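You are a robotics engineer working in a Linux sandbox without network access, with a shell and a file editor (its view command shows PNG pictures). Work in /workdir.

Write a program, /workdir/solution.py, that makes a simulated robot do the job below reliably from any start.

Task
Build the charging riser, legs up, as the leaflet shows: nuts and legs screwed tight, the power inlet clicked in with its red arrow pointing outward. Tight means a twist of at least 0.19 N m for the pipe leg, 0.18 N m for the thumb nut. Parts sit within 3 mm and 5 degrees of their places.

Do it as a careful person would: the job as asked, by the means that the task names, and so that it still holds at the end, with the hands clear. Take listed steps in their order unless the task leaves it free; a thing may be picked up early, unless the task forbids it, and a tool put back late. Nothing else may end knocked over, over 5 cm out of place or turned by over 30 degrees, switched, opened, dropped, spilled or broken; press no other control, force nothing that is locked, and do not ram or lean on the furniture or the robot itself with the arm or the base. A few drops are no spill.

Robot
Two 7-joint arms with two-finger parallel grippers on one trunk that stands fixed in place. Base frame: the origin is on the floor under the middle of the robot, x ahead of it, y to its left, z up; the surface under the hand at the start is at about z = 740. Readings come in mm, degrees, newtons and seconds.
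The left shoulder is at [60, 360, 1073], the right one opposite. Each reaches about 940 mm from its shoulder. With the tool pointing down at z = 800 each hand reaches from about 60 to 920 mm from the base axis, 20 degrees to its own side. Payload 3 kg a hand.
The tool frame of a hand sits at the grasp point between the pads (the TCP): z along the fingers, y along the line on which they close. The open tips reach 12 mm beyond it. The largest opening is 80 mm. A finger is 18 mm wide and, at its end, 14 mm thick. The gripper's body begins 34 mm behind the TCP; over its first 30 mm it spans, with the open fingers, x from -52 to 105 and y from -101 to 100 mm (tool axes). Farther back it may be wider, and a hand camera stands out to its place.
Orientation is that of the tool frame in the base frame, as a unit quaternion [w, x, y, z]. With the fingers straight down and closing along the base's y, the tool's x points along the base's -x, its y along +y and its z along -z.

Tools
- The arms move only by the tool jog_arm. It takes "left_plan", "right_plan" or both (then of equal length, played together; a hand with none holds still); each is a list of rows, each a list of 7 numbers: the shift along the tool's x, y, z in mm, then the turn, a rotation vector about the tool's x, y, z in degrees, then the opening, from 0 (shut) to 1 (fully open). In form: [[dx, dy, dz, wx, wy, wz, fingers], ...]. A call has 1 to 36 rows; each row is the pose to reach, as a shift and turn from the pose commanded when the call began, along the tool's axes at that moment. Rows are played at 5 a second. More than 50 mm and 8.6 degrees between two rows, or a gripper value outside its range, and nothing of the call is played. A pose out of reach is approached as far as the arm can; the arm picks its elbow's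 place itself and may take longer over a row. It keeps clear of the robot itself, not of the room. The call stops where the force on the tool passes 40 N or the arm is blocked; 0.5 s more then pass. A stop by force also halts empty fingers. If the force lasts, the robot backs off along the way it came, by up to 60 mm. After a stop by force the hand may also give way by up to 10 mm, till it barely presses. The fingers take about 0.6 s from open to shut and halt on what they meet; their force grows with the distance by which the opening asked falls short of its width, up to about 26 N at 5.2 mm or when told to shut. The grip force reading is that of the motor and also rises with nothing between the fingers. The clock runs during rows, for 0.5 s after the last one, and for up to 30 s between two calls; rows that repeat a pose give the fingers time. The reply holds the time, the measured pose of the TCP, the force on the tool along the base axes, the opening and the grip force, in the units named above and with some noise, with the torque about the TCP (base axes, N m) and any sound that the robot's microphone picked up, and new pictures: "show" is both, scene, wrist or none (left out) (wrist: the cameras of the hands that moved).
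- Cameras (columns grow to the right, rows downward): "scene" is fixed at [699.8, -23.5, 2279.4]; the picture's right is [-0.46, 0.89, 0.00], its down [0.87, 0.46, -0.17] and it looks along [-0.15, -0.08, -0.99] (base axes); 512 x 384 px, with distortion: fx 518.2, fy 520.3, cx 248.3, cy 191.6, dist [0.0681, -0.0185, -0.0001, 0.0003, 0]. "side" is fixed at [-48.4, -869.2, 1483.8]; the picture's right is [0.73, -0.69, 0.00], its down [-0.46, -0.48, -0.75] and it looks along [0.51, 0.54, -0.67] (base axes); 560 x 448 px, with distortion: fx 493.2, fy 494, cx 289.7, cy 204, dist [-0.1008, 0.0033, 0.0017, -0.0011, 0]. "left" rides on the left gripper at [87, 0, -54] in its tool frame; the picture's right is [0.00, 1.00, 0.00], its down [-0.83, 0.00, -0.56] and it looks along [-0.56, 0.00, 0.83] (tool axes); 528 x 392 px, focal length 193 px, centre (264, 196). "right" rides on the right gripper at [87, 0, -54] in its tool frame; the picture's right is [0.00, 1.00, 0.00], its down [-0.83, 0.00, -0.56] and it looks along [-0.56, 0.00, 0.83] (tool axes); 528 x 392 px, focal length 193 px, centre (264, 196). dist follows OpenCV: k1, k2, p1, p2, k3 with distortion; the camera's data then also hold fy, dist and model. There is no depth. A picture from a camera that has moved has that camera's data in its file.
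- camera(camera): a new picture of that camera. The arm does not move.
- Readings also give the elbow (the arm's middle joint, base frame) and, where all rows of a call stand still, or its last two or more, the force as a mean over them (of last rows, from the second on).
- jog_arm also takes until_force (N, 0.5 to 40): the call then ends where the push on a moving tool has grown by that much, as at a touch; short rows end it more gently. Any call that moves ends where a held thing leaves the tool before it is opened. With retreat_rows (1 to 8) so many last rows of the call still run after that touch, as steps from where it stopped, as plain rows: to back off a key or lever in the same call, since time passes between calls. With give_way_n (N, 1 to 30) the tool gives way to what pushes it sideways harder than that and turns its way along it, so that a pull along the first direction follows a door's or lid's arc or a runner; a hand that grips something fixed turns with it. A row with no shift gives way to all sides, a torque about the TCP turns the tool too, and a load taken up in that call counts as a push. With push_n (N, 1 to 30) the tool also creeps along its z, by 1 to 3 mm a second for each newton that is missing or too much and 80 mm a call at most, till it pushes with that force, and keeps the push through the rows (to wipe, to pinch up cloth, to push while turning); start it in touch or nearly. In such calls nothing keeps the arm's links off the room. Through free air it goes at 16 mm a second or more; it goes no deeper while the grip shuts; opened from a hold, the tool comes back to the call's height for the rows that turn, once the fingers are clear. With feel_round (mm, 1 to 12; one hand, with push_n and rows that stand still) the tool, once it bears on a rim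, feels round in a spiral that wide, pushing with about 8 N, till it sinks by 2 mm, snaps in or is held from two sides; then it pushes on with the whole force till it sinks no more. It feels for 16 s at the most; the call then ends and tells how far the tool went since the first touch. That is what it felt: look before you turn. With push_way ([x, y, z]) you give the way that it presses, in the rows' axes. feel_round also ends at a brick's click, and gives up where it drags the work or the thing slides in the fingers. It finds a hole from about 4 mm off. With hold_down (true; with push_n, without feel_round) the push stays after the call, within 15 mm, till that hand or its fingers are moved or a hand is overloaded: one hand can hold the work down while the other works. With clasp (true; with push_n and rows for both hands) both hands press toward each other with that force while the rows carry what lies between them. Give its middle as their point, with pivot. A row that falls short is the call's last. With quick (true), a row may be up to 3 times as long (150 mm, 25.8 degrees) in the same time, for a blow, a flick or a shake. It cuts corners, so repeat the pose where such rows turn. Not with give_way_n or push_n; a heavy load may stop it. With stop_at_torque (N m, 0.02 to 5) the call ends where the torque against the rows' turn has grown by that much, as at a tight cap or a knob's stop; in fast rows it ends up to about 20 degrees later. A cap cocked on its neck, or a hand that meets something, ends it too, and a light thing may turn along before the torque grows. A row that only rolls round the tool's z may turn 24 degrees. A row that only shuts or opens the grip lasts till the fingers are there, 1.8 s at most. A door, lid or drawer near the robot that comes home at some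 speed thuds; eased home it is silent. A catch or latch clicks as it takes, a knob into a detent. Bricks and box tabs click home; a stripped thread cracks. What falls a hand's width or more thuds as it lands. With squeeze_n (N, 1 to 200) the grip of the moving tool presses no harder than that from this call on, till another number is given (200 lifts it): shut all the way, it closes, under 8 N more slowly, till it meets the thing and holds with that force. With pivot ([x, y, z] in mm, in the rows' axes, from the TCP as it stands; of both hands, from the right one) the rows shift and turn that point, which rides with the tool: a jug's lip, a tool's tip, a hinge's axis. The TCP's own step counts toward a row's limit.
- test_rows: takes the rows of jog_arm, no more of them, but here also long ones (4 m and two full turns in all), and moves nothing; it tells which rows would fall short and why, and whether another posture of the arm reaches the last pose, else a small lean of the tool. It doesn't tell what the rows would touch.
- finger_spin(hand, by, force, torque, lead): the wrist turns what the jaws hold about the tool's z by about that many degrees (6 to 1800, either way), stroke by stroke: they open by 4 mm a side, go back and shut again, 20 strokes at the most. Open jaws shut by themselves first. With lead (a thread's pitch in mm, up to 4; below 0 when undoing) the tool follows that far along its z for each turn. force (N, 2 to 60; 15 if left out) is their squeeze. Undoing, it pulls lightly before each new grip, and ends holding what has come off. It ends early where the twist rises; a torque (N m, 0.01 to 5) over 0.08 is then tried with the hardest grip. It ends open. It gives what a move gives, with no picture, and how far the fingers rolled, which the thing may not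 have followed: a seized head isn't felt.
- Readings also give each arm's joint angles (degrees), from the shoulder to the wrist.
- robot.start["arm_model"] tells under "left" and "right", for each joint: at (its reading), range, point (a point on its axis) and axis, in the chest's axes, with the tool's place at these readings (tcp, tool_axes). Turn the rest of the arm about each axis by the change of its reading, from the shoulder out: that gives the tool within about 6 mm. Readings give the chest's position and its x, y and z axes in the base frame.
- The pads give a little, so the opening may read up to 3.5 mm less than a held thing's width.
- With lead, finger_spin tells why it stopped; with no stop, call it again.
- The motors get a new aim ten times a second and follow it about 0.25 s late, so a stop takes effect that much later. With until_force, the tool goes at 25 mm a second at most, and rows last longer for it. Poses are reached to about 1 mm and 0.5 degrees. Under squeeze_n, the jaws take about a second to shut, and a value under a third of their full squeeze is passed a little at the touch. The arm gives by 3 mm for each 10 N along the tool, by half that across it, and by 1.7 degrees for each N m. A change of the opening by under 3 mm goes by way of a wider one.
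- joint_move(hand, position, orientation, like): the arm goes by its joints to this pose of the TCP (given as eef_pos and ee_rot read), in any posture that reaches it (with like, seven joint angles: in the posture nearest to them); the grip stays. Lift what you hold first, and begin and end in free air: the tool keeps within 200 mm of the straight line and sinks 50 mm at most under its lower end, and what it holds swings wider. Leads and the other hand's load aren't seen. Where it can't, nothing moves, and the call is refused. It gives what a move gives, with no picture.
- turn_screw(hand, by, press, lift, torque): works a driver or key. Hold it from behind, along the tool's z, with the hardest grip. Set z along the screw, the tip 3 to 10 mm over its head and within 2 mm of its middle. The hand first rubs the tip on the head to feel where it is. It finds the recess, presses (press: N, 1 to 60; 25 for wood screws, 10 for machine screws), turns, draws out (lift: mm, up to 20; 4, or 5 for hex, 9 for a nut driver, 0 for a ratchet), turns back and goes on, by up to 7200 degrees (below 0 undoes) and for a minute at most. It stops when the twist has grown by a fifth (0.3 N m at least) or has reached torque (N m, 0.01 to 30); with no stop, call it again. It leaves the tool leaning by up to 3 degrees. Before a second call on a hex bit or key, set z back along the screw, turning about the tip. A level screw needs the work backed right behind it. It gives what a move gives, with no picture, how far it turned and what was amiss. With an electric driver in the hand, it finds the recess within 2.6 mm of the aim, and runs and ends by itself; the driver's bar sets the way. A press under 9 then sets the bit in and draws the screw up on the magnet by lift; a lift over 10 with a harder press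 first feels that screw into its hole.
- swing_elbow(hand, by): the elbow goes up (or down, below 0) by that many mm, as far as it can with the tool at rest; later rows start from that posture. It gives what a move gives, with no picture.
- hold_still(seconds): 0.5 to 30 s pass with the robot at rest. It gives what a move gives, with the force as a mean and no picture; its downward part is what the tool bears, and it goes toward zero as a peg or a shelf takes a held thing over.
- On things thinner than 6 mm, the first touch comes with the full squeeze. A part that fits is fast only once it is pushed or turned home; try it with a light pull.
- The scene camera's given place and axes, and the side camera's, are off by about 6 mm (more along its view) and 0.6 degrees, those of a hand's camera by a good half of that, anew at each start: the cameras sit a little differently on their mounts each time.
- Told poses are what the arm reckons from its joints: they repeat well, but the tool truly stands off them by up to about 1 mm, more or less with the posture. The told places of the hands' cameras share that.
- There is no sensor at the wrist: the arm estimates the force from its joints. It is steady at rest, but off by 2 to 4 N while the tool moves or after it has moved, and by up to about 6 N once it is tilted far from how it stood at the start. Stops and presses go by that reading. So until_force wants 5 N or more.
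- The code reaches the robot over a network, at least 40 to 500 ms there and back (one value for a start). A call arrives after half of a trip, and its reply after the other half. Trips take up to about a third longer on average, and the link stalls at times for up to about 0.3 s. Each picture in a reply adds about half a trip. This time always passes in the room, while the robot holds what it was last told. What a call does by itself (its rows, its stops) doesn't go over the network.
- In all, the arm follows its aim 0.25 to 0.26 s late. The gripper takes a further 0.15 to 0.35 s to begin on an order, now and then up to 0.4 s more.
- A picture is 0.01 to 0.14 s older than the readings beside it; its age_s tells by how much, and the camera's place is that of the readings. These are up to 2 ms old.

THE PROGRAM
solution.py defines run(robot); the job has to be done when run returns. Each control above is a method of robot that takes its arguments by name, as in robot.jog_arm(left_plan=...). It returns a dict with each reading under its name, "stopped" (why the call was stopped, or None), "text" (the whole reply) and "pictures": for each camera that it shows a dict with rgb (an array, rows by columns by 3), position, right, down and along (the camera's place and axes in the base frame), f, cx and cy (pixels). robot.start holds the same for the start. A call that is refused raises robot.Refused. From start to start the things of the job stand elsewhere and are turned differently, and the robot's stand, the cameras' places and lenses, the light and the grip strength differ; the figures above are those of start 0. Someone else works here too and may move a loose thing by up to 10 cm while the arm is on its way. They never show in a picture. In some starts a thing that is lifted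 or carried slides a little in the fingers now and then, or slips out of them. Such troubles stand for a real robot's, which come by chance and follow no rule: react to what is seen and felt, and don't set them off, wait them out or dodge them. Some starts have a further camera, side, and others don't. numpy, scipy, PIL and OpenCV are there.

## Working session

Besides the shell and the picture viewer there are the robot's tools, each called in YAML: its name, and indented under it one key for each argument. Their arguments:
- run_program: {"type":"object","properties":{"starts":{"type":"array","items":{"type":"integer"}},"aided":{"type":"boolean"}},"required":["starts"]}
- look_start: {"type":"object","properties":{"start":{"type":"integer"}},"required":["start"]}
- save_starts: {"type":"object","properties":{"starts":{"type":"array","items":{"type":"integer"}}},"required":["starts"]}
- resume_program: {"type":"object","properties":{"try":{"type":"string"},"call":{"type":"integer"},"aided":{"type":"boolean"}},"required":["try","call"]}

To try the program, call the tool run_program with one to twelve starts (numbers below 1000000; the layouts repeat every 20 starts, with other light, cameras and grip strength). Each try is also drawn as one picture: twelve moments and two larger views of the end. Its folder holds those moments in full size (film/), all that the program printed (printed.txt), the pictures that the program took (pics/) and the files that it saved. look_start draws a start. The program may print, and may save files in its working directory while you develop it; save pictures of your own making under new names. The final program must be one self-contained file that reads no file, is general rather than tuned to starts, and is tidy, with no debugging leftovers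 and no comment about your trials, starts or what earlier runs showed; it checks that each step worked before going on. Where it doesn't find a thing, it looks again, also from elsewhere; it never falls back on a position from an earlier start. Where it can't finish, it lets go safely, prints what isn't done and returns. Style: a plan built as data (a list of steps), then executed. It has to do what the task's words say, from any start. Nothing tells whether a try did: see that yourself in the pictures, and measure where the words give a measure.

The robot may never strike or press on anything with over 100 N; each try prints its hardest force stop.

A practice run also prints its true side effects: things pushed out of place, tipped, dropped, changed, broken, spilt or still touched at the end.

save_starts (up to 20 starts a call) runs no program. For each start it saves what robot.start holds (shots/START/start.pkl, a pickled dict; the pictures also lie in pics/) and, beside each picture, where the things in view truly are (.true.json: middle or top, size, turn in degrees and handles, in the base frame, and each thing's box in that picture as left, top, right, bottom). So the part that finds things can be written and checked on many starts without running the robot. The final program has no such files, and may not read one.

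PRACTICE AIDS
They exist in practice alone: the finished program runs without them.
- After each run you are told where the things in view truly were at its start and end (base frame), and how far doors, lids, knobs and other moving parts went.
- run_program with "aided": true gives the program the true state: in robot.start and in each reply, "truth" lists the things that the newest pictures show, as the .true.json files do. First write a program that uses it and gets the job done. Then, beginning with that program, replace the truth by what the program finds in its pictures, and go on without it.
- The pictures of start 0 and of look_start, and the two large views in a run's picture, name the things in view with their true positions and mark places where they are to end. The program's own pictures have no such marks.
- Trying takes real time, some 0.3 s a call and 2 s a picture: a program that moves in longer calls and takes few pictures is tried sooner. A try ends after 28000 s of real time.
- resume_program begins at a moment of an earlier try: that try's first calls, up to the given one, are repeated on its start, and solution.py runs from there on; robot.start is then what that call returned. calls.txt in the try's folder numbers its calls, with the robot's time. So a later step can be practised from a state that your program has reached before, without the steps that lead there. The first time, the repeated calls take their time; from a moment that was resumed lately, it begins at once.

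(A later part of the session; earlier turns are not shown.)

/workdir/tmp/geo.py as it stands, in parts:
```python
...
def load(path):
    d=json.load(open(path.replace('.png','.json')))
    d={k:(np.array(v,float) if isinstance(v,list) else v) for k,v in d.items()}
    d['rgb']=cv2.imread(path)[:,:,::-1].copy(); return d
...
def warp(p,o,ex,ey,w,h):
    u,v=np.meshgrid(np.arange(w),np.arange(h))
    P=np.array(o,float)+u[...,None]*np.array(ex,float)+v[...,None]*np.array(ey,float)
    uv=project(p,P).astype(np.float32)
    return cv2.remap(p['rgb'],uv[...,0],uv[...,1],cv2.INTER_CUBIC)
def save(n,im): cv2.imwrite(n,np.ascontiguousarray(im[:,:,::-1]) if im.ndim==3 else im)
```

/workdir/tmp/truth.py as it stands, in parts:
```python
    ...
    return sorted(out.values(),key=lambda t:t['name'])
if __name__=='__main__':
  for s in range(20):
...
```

```bash
cd /workdir; ls runs/002_start0 runs/002_start0/pics; cut -c1-330 runs/002_start0/printed.txt; head -5 runs/002_start0/calls.txt | cut -c1-400; grep -o "'name': '[a-z ]*'" runs/002_start0/printed.txt | sort | uniq -c; cd tmp; python3 -c "
import glob,cv2,numpy as np
fs=sorted(glob.glob('../runs/002_start0/pics/*.png')); print(fs)
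"
```

```text
runs/002_start0:
calls.txt
film
film.png
pics
printed.txt
solution.py

runs/002_start0/pics:
000_left.json
000_left.png
000_right.json
000_right.png
000_scene.json
000_scene.png
000_side.json
000_side.png
002_right.json
002_right.png
004_right.json
004_right.png
005_right.json
005_right.png
006_right.json
006_right.png
008_right.json
008_right.png
009_right.json
009_right.png
010_right.json
010_right.png
012_right.json
012_right.png
013_right.json
013_right.png
014_right.json
014_right.png
016_right.json
016_right.png
017_right.json
017_right.png
018_right.json
018_right.png
020_right.json
020_right.png
021_right.json
021_right.png
024_right.json
024_right.png
026_right.json
026_right.png
029_right.json
029_right.png
031_right.json
031_right.png
033_left.json
033_left.png
035_left.json
035_left.png
036_left.json
036_left.png
039_left.json
039_left.png
039_scene.json
039_scene.png
['Refused', 'start']
[{'name': 'leg flange', 'centre': [374.0, 35.0, 750.0], 'size': [72.0, 72.0, 20.0], 'yaw': -93.0, 'tilt': 0, 'foot_top_z': [740.0, 760.0]}, {'name': 'foot glide', 'centre': [388.0, 147.0, 754.0], 'size': [30.0, 30.0, 28.0], 'yaw': 138.0, 'tilt': 0, 'foot_top_z': [740.0, 768.0]}, {'name': 'leg flange', 'centre': [372.0, -72.0, 75
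 left t 2.5 p [ 450.   400.4 1050. ] err [0.  0.4 0. ] [-0.23 -0.   -0.11] F [0.0, -2.5, 0.2] T [0.24, -0.11, -0.04] o 80.0 0.1 j [11.5, -27.1, -16.7, 148.2, -8.7, 58.2, 1.1] ["left joints allow a turn about the tool's z of: [250.0, -170.0]"]
clear 156.66693632307238
 right t 5.5 p [ 670.1 -155.9  991.1] err [ 0.15 -0.19 -0.4 ] [ 0.02  0.13 -0.24] F [-1.4, 1.2, -1.7] T [-0.18, -0.24, 0.05] o 80.0 0.1 j [7.7, 13.9, 11.6, 119.8, -33.8, 27.4, 56.4] ["right joints allow a turn about the tool's z of: [70.0, -280.0]"]
clear 21.638992058335702
 right t 8.2 p [ 794.5 -340.5  994.2] err [-0.44 -0.19 -0.13] [-0.02  0.22 -0.12] F [-0.7, 2.2, -2.0] T [-0.13, -0.06, -0.11] o 80.0 0.0 j [1.5, 28.3, -5.6, 98.8, -111.7, 4.2, 117.6] ["right joints allow a turn about the tool's z of: [0.0, -360.0]"]
clear 21.638992058335717
 right t 10.0 p [ 812.9 -237.3  994.5] err [-0.31 -0.41  0.17] [-0.02  0.22 -0.12] F [-1.6, 0.3, -0.9] T [-0.03, -0.19, 0.04] o 80.0 0.1 j [5.6, 31.0, 1.1, 96.6, -95.4, 14.0, 104.8] ["right joints allow a turn about the tool's z of: [10.0, -310.0]"]
clear 21.638992058335745
 right t 11.9 p [ 831.2 -134.4  993.6] err [-0.28 -0.94 -0.73] [-0.02  0.22 -0.12] F [-3.2, 2.2, -0.9] T [-0.04, -0.24, -0.07] o 80.0 0.1 j [11.6, 37.4, 5.6, 87.6, -84.9, 23.3, 97.2] ["right joints allow a turn about the tool's z of: [20.0, -300.0]"]
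clear 21.63899205833573
 right t 13.7 p [849.9 -30.3 994.1] err [ 0.15 -0.26 -0.23] [-0.02  0.22 -0.12] F [-1.9, 2.3, -0.2] T [-0.07, -0.12, -0.01] o 80.0 0.1 j [18.2, 48.1, 9.5, 71.0, -76.4, 33.3, 89.1] ["right joints allow a turn about the tool's z of: [30.0, -290.0]"]
clear 21.658516028335818
 right t 15.6 p [805.7 -23.2 916. ] err [ 0.27 -0.99 -0.39] [-0.08  0.13 -0.01] F [-1.8, 1.1, -1.7] T [-0.15, -0.22, 0.11] o 80.0 0.1 j [21.7, 47.7, 6.1, 80.2, -88.0, 31.6, 106.2] ["right joints allow a turn about the tool's z of: [10.0, -310.0]"]
clear 21.658516028335804
 right t 17.5 p [ 787.  -126.2  916.1] err [-0.16 -0.57 -0.29] [-0.02  0.22 -0.12] F [-2.0, 2.5, 0.7] T [-0.22, 0.0, 0.0] o 80.0 0.1 j [17.4, 38.4, 0.4, 94.4, -100.3, 23.0, 117.8] ["right joints allow a turn about the tool's z of: [0.0, -320.0]"]
clear 21.658516028335775
 right t 19.3 p [ 768.8 -229.7  916.5] err [-0.09 -0.64  0.11] [-0.02  0.22 -0.12] F [-2.8, 2.7, -0.8] T [-0.22, -0.16, -0.09] o 80.0 0.0 j [-19.9, 37.0, 33.6, 105.4, -121.2, 30.4, 118.4] ["right joints allow a turn about the tool's z of: [40.0, -360.0]"]
clear 21.65851602833576
 right t 21.3 p [ 750.9 -332.8  916.4] err [ 0.28 -0.32  0.01] [-0.02  0.22 -0.12] F [-1.1, 2.2, -0.6] T [-0.19, 0.04, -0.01] o 80.0 0.1 j [-40.6, 37.7, 44.5, 111.1, -132.4, 27.6, 118.3] ["right joints allow a turn about the tool's z of: [40.0, -360.0]"]
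clear 23.736568460056866
 right t 23.0 p [ 722.3 -307.4  863.6] err [ 0.14 -0.26 -0.03] [ 0.1  -0.   -0.14] F [-0.1, 0.6, -0.3] T [-0.15, 0.1, 0.08] o 80.0 0.1 j [-43.2, 44.1, 48.7, 113.9, -122.4, 30.9, 106.8] ["right joints allow a turn about the tool's z of: [40.0, -360.0]"]
clear 23.736568460056844
 right t 25.2 p [ 749.6 -150.   862.9] err [-0.4  -0.46 -0.73] [-0.    0.01 -0.19] F [-1.8, 1.8, -0.6] T [-0.16, -0.06, -0.01] o 80.0 0.1 j [-25.4, 52.4, 50.9, 103.0, -113.5, 44.2, 103.9] ["right joints allow a turn about the tool's z of: [30.0, -320.0]"]
clear 23.73656846005683
 right t 27.5 p [773.  -17.2 862.5] err [-0.49 -0.64 -1.13] [ 0.1  -0.   -0.14] F [-3.2, 1.6, -0.6] T [-0.15, -0.23, 0.11] o 80.0 0.1 j [-8.3, 63.1, 51.8, 84.4, -108.5, 53.3, 98.4] ["right joints allow a turn about the tool's z of: [20.0, -300.0]"]
 right t 30.1 p [ 560.  -133.9  950.2] err [ 0.  -0.9  0.2] [0.12 0.11 0.23] F [1.1, 0.9, -0.5] T [-0.17, 0.19, 0.09] o 80.0 0.0 j [-51.3, 49.9, 84.3, 121.7, -56.1, 66.1, 67.8] ["right joints allow a turn about the tool's z of: [70.0, -280.0]"]
[{'name': 'leg flange', 'centre': [374.0, 35.0, 750.0], 'size': [72.0, 72.0, 20.0], 'yaw': -93.0, 'tilt': 0, 'foot_top_z': [740.0, 760.0]}, {'name': 'foot glide', 'centre': [388.0, 147.0, 754.0], 'size': [30.0, 30.0, 28.0], 'yaw': 138.0, 'tilt': 0, 'foot_top_z': [740.0, 768.0]}, {'name': 'leg flange', 'centre': [372.0, -72.0, 75
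 right t 32.2 p [ 569.5 -133.4  819.8] err [-0.5 -0.4 -0.2] [0.01 0.23 0.23] F [-0.3, -0.7, -0.3] T [-0.07, 0.04, 0.02] o 80.0 0.0 j [-40.7, 57.6, 66.8, 119.6, -68.5, 56.4, 72.3] ["right joints allow a turn about the tool's z of: [130.0, -280.0]"]
[{'name': 'leg flange', 'centre': [374.0, 35.0, 750.0], 'size': [72.0, 72.0, 20.0], 'yaw': -93.0, 'tilt': 0, 'foot_top_z': [740.0, 760.0]}, {'name': 'foot glide', 'centre': [388.0, 147.0, 754.0], 'size': [30.0, 30.0, 28.0], 'yaw': 138.0, 'tilt': 0, 'foot_top_z': [740.0, 768.0]}, {'name': 'leg flange', 'centre': [372.0, -72.0, 75
 right t 33.9 p [ 519.6 -128.7  799.8] err [-0.4 -0.7 -0.2] [0.   0.   0.12] F [2.1, 0.4, 0.1] T [-0.16, 0.26, 0.14] o 80.0 0.1 j [-42.0, 56.1, 65.8, 127.5, -72.7, 52.4, 79.0] ["right joints allow a turn about the tool's z of: [130.0, -290.0]"]
 right t 35.3 p [ 519.3 -128.1  850.4] err [-0.7 -0.1  0.4] [ 0.11 -0.01  0.12] F [-0.1, 0.0, -1.4] T [-0.03, -0.04, -0.03] o 80.0 0.0 j [-46.7, 52.6, 73.2, 129.1, -66.8, 55.7, 76.4] ["right joints allow a turn about the tool's z of: [80.0, -290.0]"]
 right t 37.5 p [ 519.6 -290.6  819.4] err [-0.4 -0.6 -0.6] [0.12 0.11 0.12] F [0.4, 2.2, 1.3] T [-0.32, 0.1, 0.07] o 80.0 0.0 j [-68.7, 51.1, 70.9, 137.5, -71.9, 50.6, 62.3] ["right joints allow a turn about the tool's z of: [150.0, -270.0]"]
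 right t 39.8 p [ 599.3 -511.1  850.4] err [-0.7 -1.1  0.4] [0.24 0.21 0.23] F [0.9, 2.5, 0.6] T [-0.4, 0.12, 0.03] o 80.0 0.1 j [-82.0, 54.9, 69.9, 120.0, -64.7, 58.0, 31.0] ["right joints allow a turn about the tool's z of: [160.0, -240.0]"]
 right t 42.2 p [ 669.7 -510.8  800.4] err [-0.3 -0.8  0.4] [0.01 0.11 0.12] F [-0.1, 1.2, -0.3] T [-0.29, 0.06, 0.06] o 80.0 0.0 j [-67.7, 63.6, 61.9, 103.9, -67.3, 58.9, 29.9] ["right joints allow a turn about the tool's z of: [160.0, -240.0]"]
[{'name': 'leg flange', 'centre': [374.0, 35.0, 750.0], 'size': [72.0, 72.0, 20.0], 'yaw': -93.0, 'tilt': 0, 'foot_top_z': [740.0, 760.0]}, {'name': 'foot glide', 'centre': [388.0, 147.0, 754.0], 'size': [30.0, 30.0, 28.0], 'yaw': 138.0, 'tilt': 0, 'foot_top_z': [740.0, 768.0]}, {'name': 'leg flange', 'centre': [372.0, -72.0, 75
 right t 45.6 p [ 400.  -376.7  850.6] err [0.  0.3 0.6] [-0.34  0.11 -0.34] F [0.6, 1.0, -1.4] T [-0.25, 0.07, 0.09] o 80.0 0.0 j [-107.8, 44.5, 89.4, 160.4, -71.8, 47.9, 45.6] ["right joints allow a turn about the tool's z of: [110.0, -250.0]"]
 right t 48.4 p [ 364.9 -377.4  790.6] err [-0.1 -0.4  0.6] [0.   0.11 0.23] F [-0.3, 1.3, 0.2] T [-0.25, 0.07, -0.06] o 80.0 0.1 j [-59.7, 11.8, 41.1, 166.1, -57.4, 9.2, 37.7] ["right joints allow a turn about the tool's z of: [170.0, -200.0]"]
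 right t 50.8 p [ 449.6 -558.4  799.9] err [-0.4 -0.4 -0.1] [0.11 0.11 0.23] F [0.2, 1.5, -0.3] T [-0.26, 0.13, 0.02] o 80.0 0.1 j [-77.2, 23.7, 42.6, 145.3, -44.3, 23.0, 4.6] ["right joints allow a turn about the tool's z of: [190.0, -230.0]"]
 right t 53.1 p [ 449.8 -557.7 1000.3] err [-0.2  0.3  0.3] [ 0.   -0.11  0.23] F [1.8, 1.2, -0.4] T [-0.3, 0.21, 0.05] o 80.0 0.0 j [-83.3, -23.6, 55.6, 144.0, 24.7, 52.5, -45.8] ["right joints allow a turn about the tool's z of: [190.0, -180.0]"]
 left t 54.9 p [480.4 430.1 949.8] err [ 0.4  0.1 -0.2] [0.   0.   0.11] F [-1.1, -1.1, 0.7] T [0.19, -0.33, 0.15] o 80.0 0.1 j [13.3, -10.4, -23.3, 149.6, -6.4, 40.2, -4.7] ["left joints allow a turn about the tool's z of: [240.0, -130.0]"]
[{'name': 'leg flange', 'centre': [374.0, 35.0, 750.0], 'size': [72.0, 72.0, 20.0], 'yaw': -93.0, 'tilt': 0, 'foot_top_z': [740.0, 760.0]}, {'name': 'foot glide', 'centre': [388.0, 147.0, 754.0], 'size': [30.0, 30.0, 28.0], 'yaw': 138.0, 'tilt': 0, 'foot_top_z': [740.0, 768.0]}, {'name': 'leg flange', 'centre': [372.0, -72.0, 75
 left t 57.2 p [470.1 410.3 789.3] err [ 0.1  0.3 -0.7] [0. 0. 0.] F [0.7, -1.6, 1.1] T [0.07, -0.21, 0.06] o 80.0 0.1 j [11.1, 16.5, -14.2, 151.8, 18.1, 12.9, -20.2] ["left joints allow a turn about the tool's z of: [250.0, -170.0]"]
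[{'name': 'leg flange', 'centre': [374.0, 35.0, 750.0], 'size': [72.0, 72.0, 20.0], 'yaw': -93.0, 'tilt': 0, 'foot_top_z': [740.0, 760.0]}, {'name': 'foot glide', 'centre': [388.0, 147.0, 754.0], 'size': [30.0, 30.0, 28.0], 'yaw': 138.0, 'tilt': 0, 'foot_top_z': [740.0, 768.0]}, {'name': 'leg flange', 'centre': [372.0, -72.0, 75
 left t 59.2 p [600.3 399.6 794.7] err [ 0.3 -0.4 -0.3] [0.   0.11 0.11] F [-0.4, -1.3, -0.9] T [-0.16, -0.15, 0.04] o 80.0 0.0 j [11.5, 28.4, -14.2, 127.5, 15.5, 25.8, -15.0] ["left joints allow a turn about the tool's z of: [240.0, -160.0]"]
 left t 61.1 p [600.2 399.7 930.2] err [ 0.2 -0.3  0.2] [0. 0. 0.] F [-0.8, -1.6, -0.2] T [0.09, -0.25, -0.08] o 80.0 0.0 j [15.4, 10.7, -19.7, 128.2, 5.4, 41.7, -7.9] ["left joints allow a turn about the tool's z of: [200.0, -130.0]"]
 left t 63.2 p [510.3 249.7 920.3] err [ 0.3 -0.3  0.3] [0.11 0.   0.  ] F [0.2, -1.4, 0.3] T [0.07, -0.01, 0.19] o 80.0 0.0 j [25.4, 0.0, -11.6, 143.9, -0.1, 36.1, 13.9] ["left joints allow a turn about the tool's z of: [220.0, -100.0]"]
time_s: 63.2
left_eef_pos: [510.3, 249.7, 920.3]
left_ee_rot: [0.0, 0.0, 1.0, 0.001]
left_force: [0.2, -1.4, 0.3]
left_ft_torque: [0.07, -0.01, 0.19]
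left_opening: 80.0
left_grasp_force: 0.0
left_joint angles: [25.4, 0.0, -11.6, 143.9, -0.1, 36.1, 13.9]
left_elbow: [140.0, 340.1, 1389.1]
right_eef_pos: [449.8, -557.9, 1000.2]
right_ee_rot: [-0.001, -0.001, 1.0, 0.0]
right_force: [0.2, 0.9, -0.2]
right_ft_torque: [-0.25, 0.07, -0.03]
right_opening: 80.0
right_grasp_force: 0.1
right_joint angles: [-83.3, -23.5, 55.7, 143.9, 24.4, 52.5, -45.5]
right_elbow: [118.1, -270.0, 1380.8]
left joints allow a turn about the tool's z of: [220.0, -100.0]
chest position: [-0.1, -0.3, 1073.1]
chest axes: [[1.0, 0.0, 0.0], [0.0, 1.0, 0.0], [0.0, 0.0, 1.0]]
dict_keys(['stopped', 'text', 'time_s', 'left_eef_pos', 'left_ee_rot', 'left_force', 'left_ft_torque', 'left_opening', 'left_grasp_force', 'left_joint angles', 'left_elbow', 'right_eef_pos', 'right_ee_rot', 'right_force', 'right_ft_torque', 'right_opening', 'right_grasp_force', 'right_joint angles', 'right_elbow', "left joints a
1 2.5 s jog_arm
2 5.5 s jog_arm
3 8.2 s jog_arm
4 10.0 s jog_arm
5 11.9 s jog_arm
     12 'name': 'charging coil unit'
      6 'name': 'cover plate'
     12 'name': 'foam pad'
     24 'name': 'foot glide'
     24 'name': 'leg flange'
     18 'name': 'pipe leg'
['../runs/002_start0/pics/000_left.png', '../runs/002_start0/pics/000_right.png', '../runs/002_start0/pics/000_scene.png', '../runs/002_start0/pics/000_side.png', '../runs/002_start0/pics/002_right.png', '../runs/002_start0/pics/004_right.png', '../runs/002_start0/pics/005_right.png', '../runs/002_start0/pics/006_right.png', '../runs/002_start0/pics/008_right.png', '../runs/002_start0/pics/009_right.png', '../runs/002_start0/pics/010_right.png', '../runs/002_start0/pics/012_right.png', '../runs/002_start0/pics/013_right.png', '../runs/002_start0/pics/014_right.png', '../runs/002_start0/pics/016_right.png',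 '../runs/002_start0/pics/017_right.png', '../runs/002_start0/pics/018_right.png', '../runs/002_start0/pics/020_right.png', '../runs/002_start0/pics/021_right.png', '../runs/002_start0/pics/024_right.png', '../runs/002_start0/pics/026_right.png', '../runs/002_start0/pics/029_right.png', '../runs/002_start0/pics/031_right.png', '../runs/002_start0/pics/033_left.png', '../runs/002_start0/pics/035_left.png', '../runs/002_start0/pics/036_left.png', '../runs/002_start0/pics/039_left.png', '../runs/002_start0/pics/039_scene.png']
```

View /workdir/runs/002_start0/film.png

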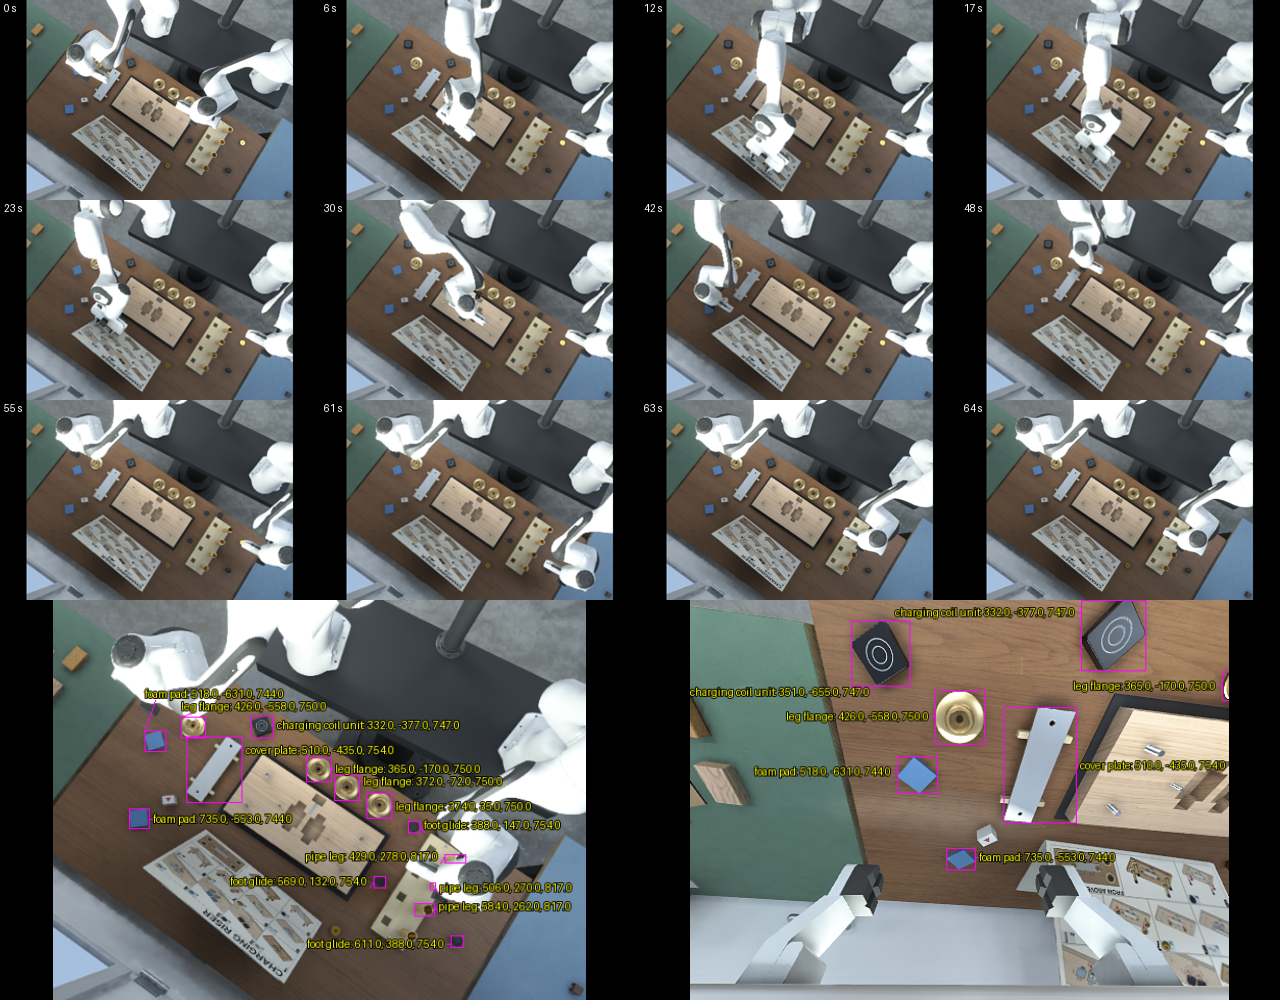

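```bash
cd /workdir/tmp; cat > leaf.py <<'E'
from geo import *
h=np.array([.985,-.174,0]);e=np.array([.174,.985,0]);z=np.array([0,0,1.])
u=.5*h+.866*z;n=-.866*h+.5*z;O=np.array([681,-371,742.])
D='../runs/002_start0/pics/%03d_right.png'
p=load(D%2); k=.3
save('l0.png',warp(p,O+440*e+310*u,-e*k,-u*k,int(460/k),int(320/k)))
def pan(i,w=150,up=70,dn=45):
    p=load(D%i); c=p['position']+p['along']*((O-p['position'])@n)/(p['along']@n)
    k=.17
    return warp(p,c+w/2*e+up*u,-e*k,-u*k,int(w/k),int((up+dn)/k))
save('l1.png',np.vstack([np.hstack([pan(8,up=85,dn=30),pan(6,up=85,dn=30)]),np.hstack([pan(5,up=85,dn=30),pan(4,up=85,dn=30)])]))
save('l2.png',np.vstack([np.hstack([pan(9,up=85,dn=30),pan(10,up=85,dn=30)]),np.hstack([pan(12,up=85,dn=30),pan(13,up=85,dn=30)])]))
save('l3.png',np.vstack([np.hstack([pan(17),pan(16)]),np.hstack([pan(14),pan(14)*0])]))
E
python3 leaf.py
```

```text
(no output)
```

View /workdir/tmp/l1.png

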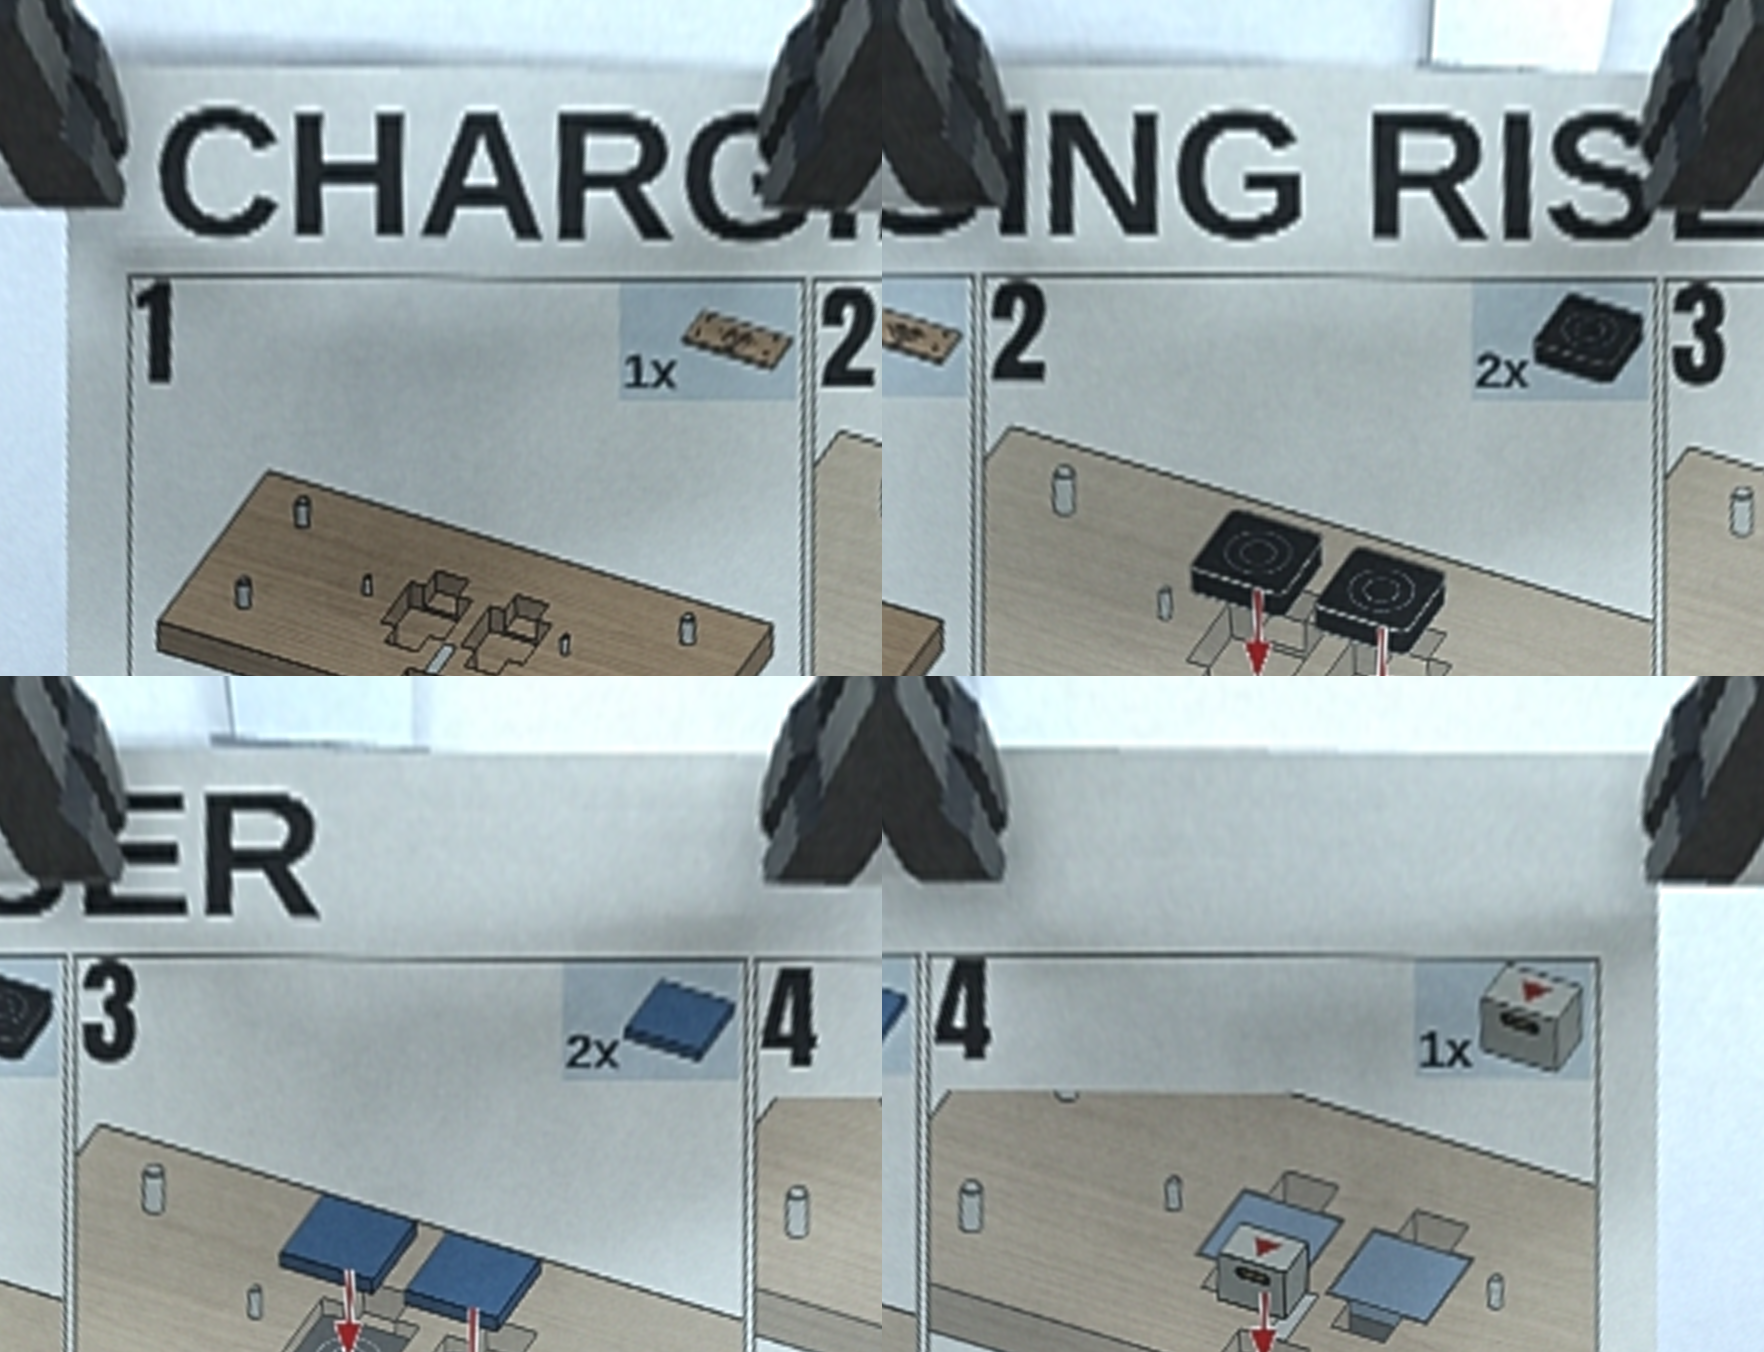

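View /workdir/tmp/l2.png

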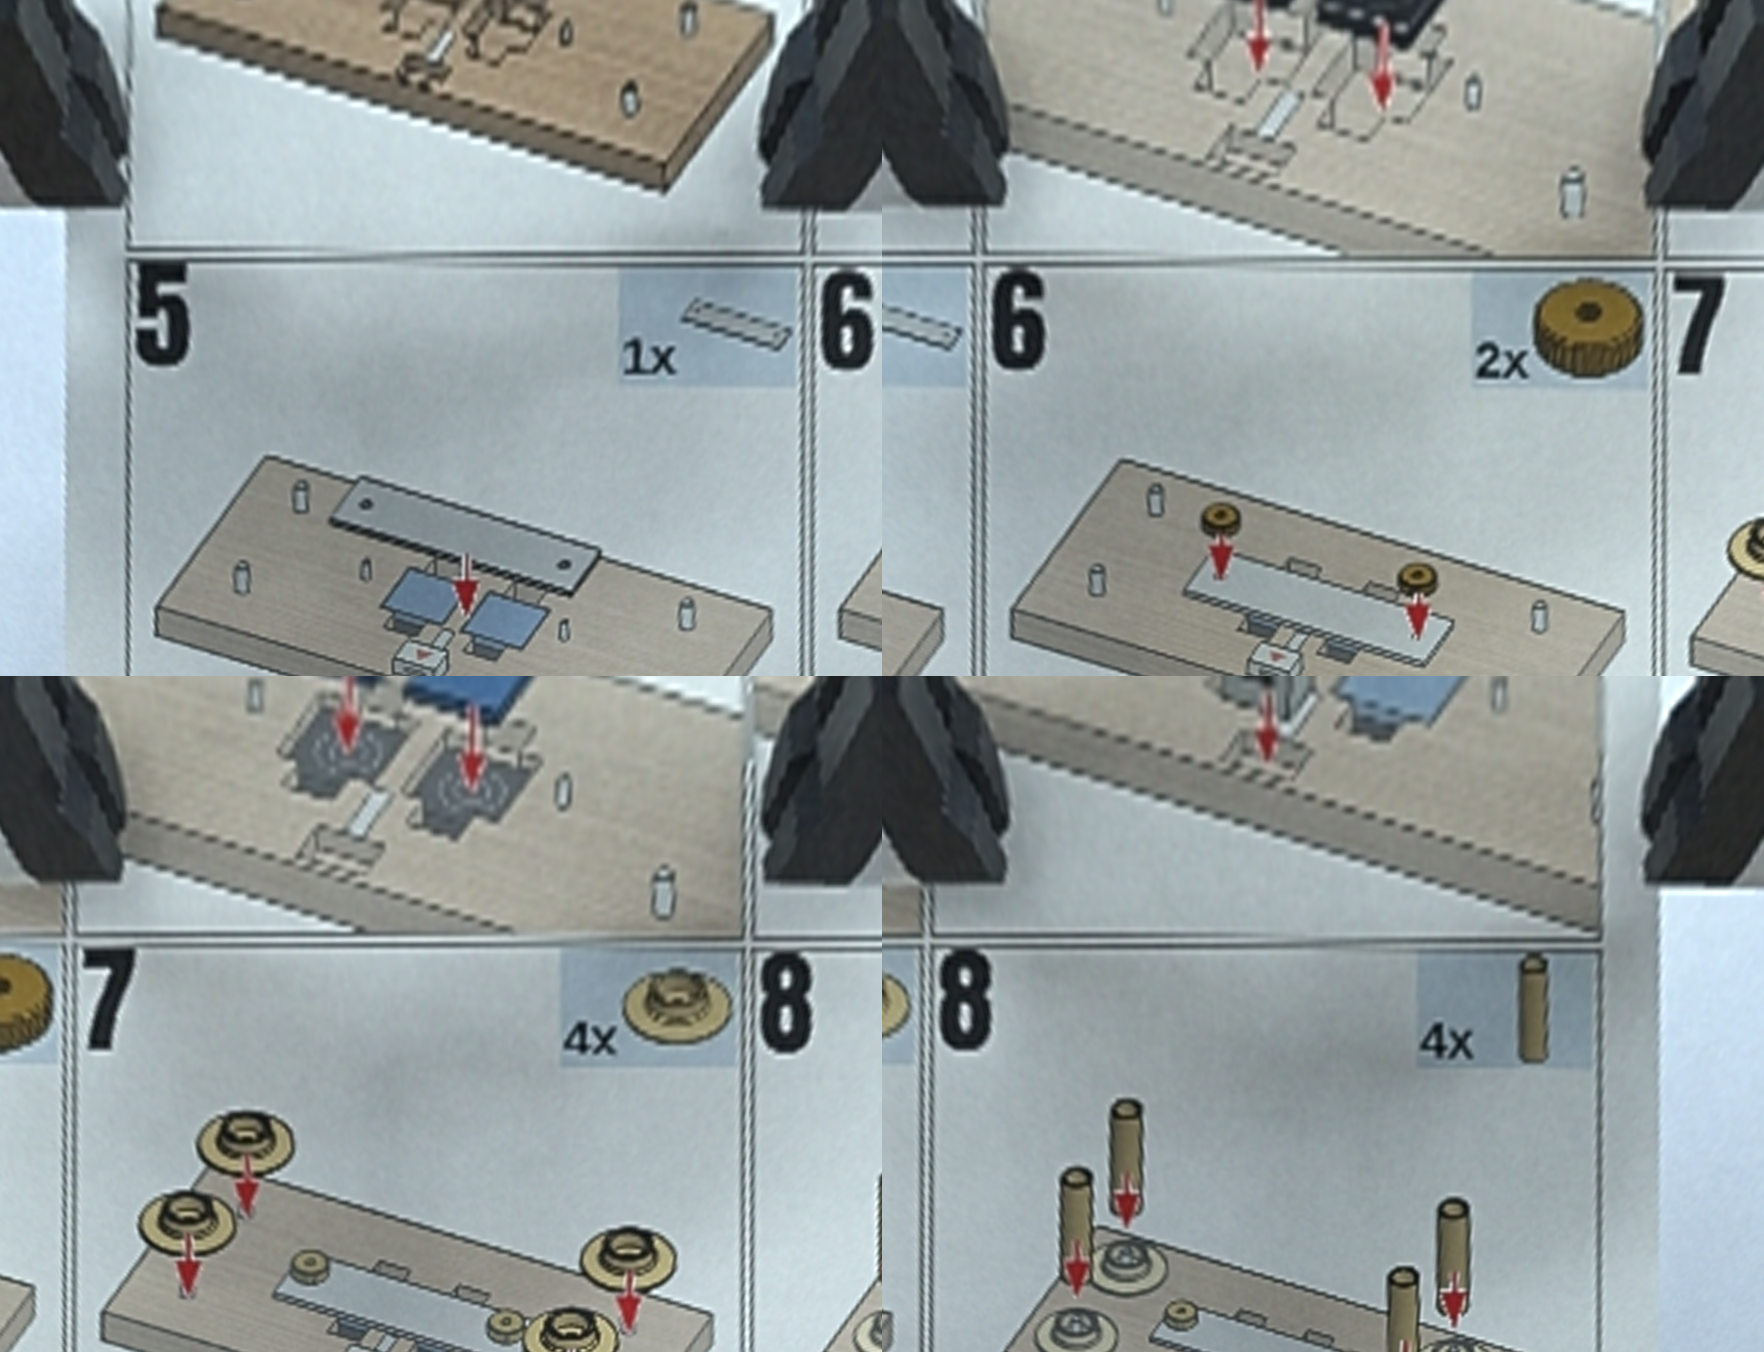

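View /workdir/tmp/l3.png

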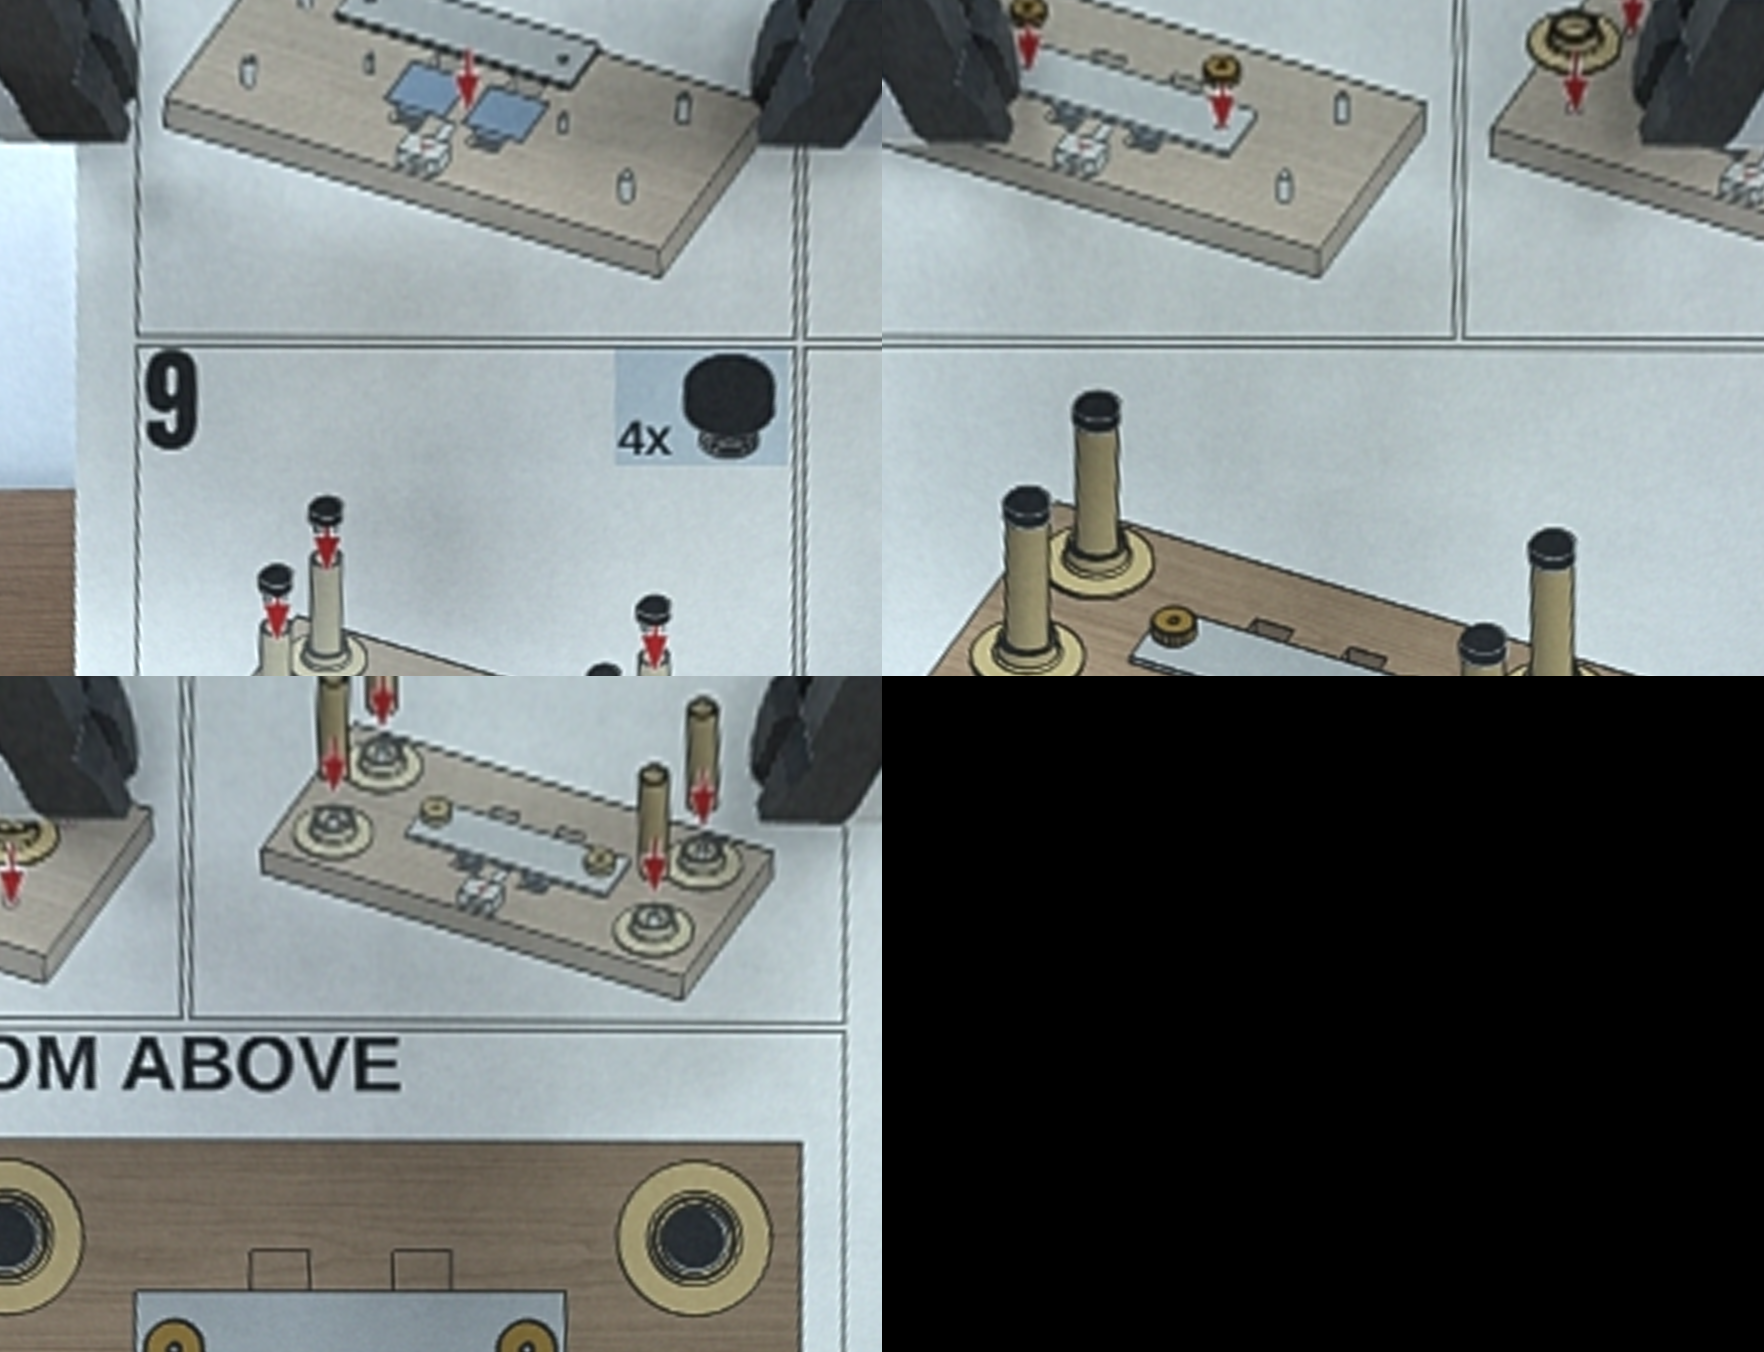

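```bash
cd /workdir/tmp; cat > mont.py <<'E'
import sys,cv2,numpy as np,glob
def mont(ims,cols,out,scale=1):
    h=max(i.shape[0] for i in ims);w=max(i.shape[1] for i in ims)
    ims=[cv2.copyMakeBorder(i,0,h-i.shape[0],0,w-i.shape[1],0) for i in ims]
    while len(ims)%cols: ims.append(np.zeros_like(ims[0]))
    m=np.vstack([np.hstack(ims[i:i+cols]) for i in range(0,len(ims),cols)])
    cv2.imwrite(out,cv2.resize(m,None,fx=scale,fy=scale,interpolation=cv2.INTER_CUBIC if scale>1 else cv2.INTER_AREA))
if __name__=='__main__':
    d=glob.glob(f'/workdir/runs/{int(sys.argv[1]):03d}_*')[0];cols=int(sys.argv[2]);sc=float(sys.argv[3])
    ims=[]
    for a in sys.argv[4:]:
        f=sorted(glob.glob(f'{d}/pics/{int(a):03d}_*.png'))[0] if a.isdigit() else f'{d}/pics/{a}.png'
        im=cv2.imread(f);cv2.putText(im,a,(3,im.shape[0]-4),0,.4,(0,0,255),1);ims.append(im)
    mont(ims,cols,'/workdir/tmp/m.png',sc)
E
python3 mont.py 2 3 1.25 18 20 21 24 26 29 31 35 36
```

```text
(no output)
```

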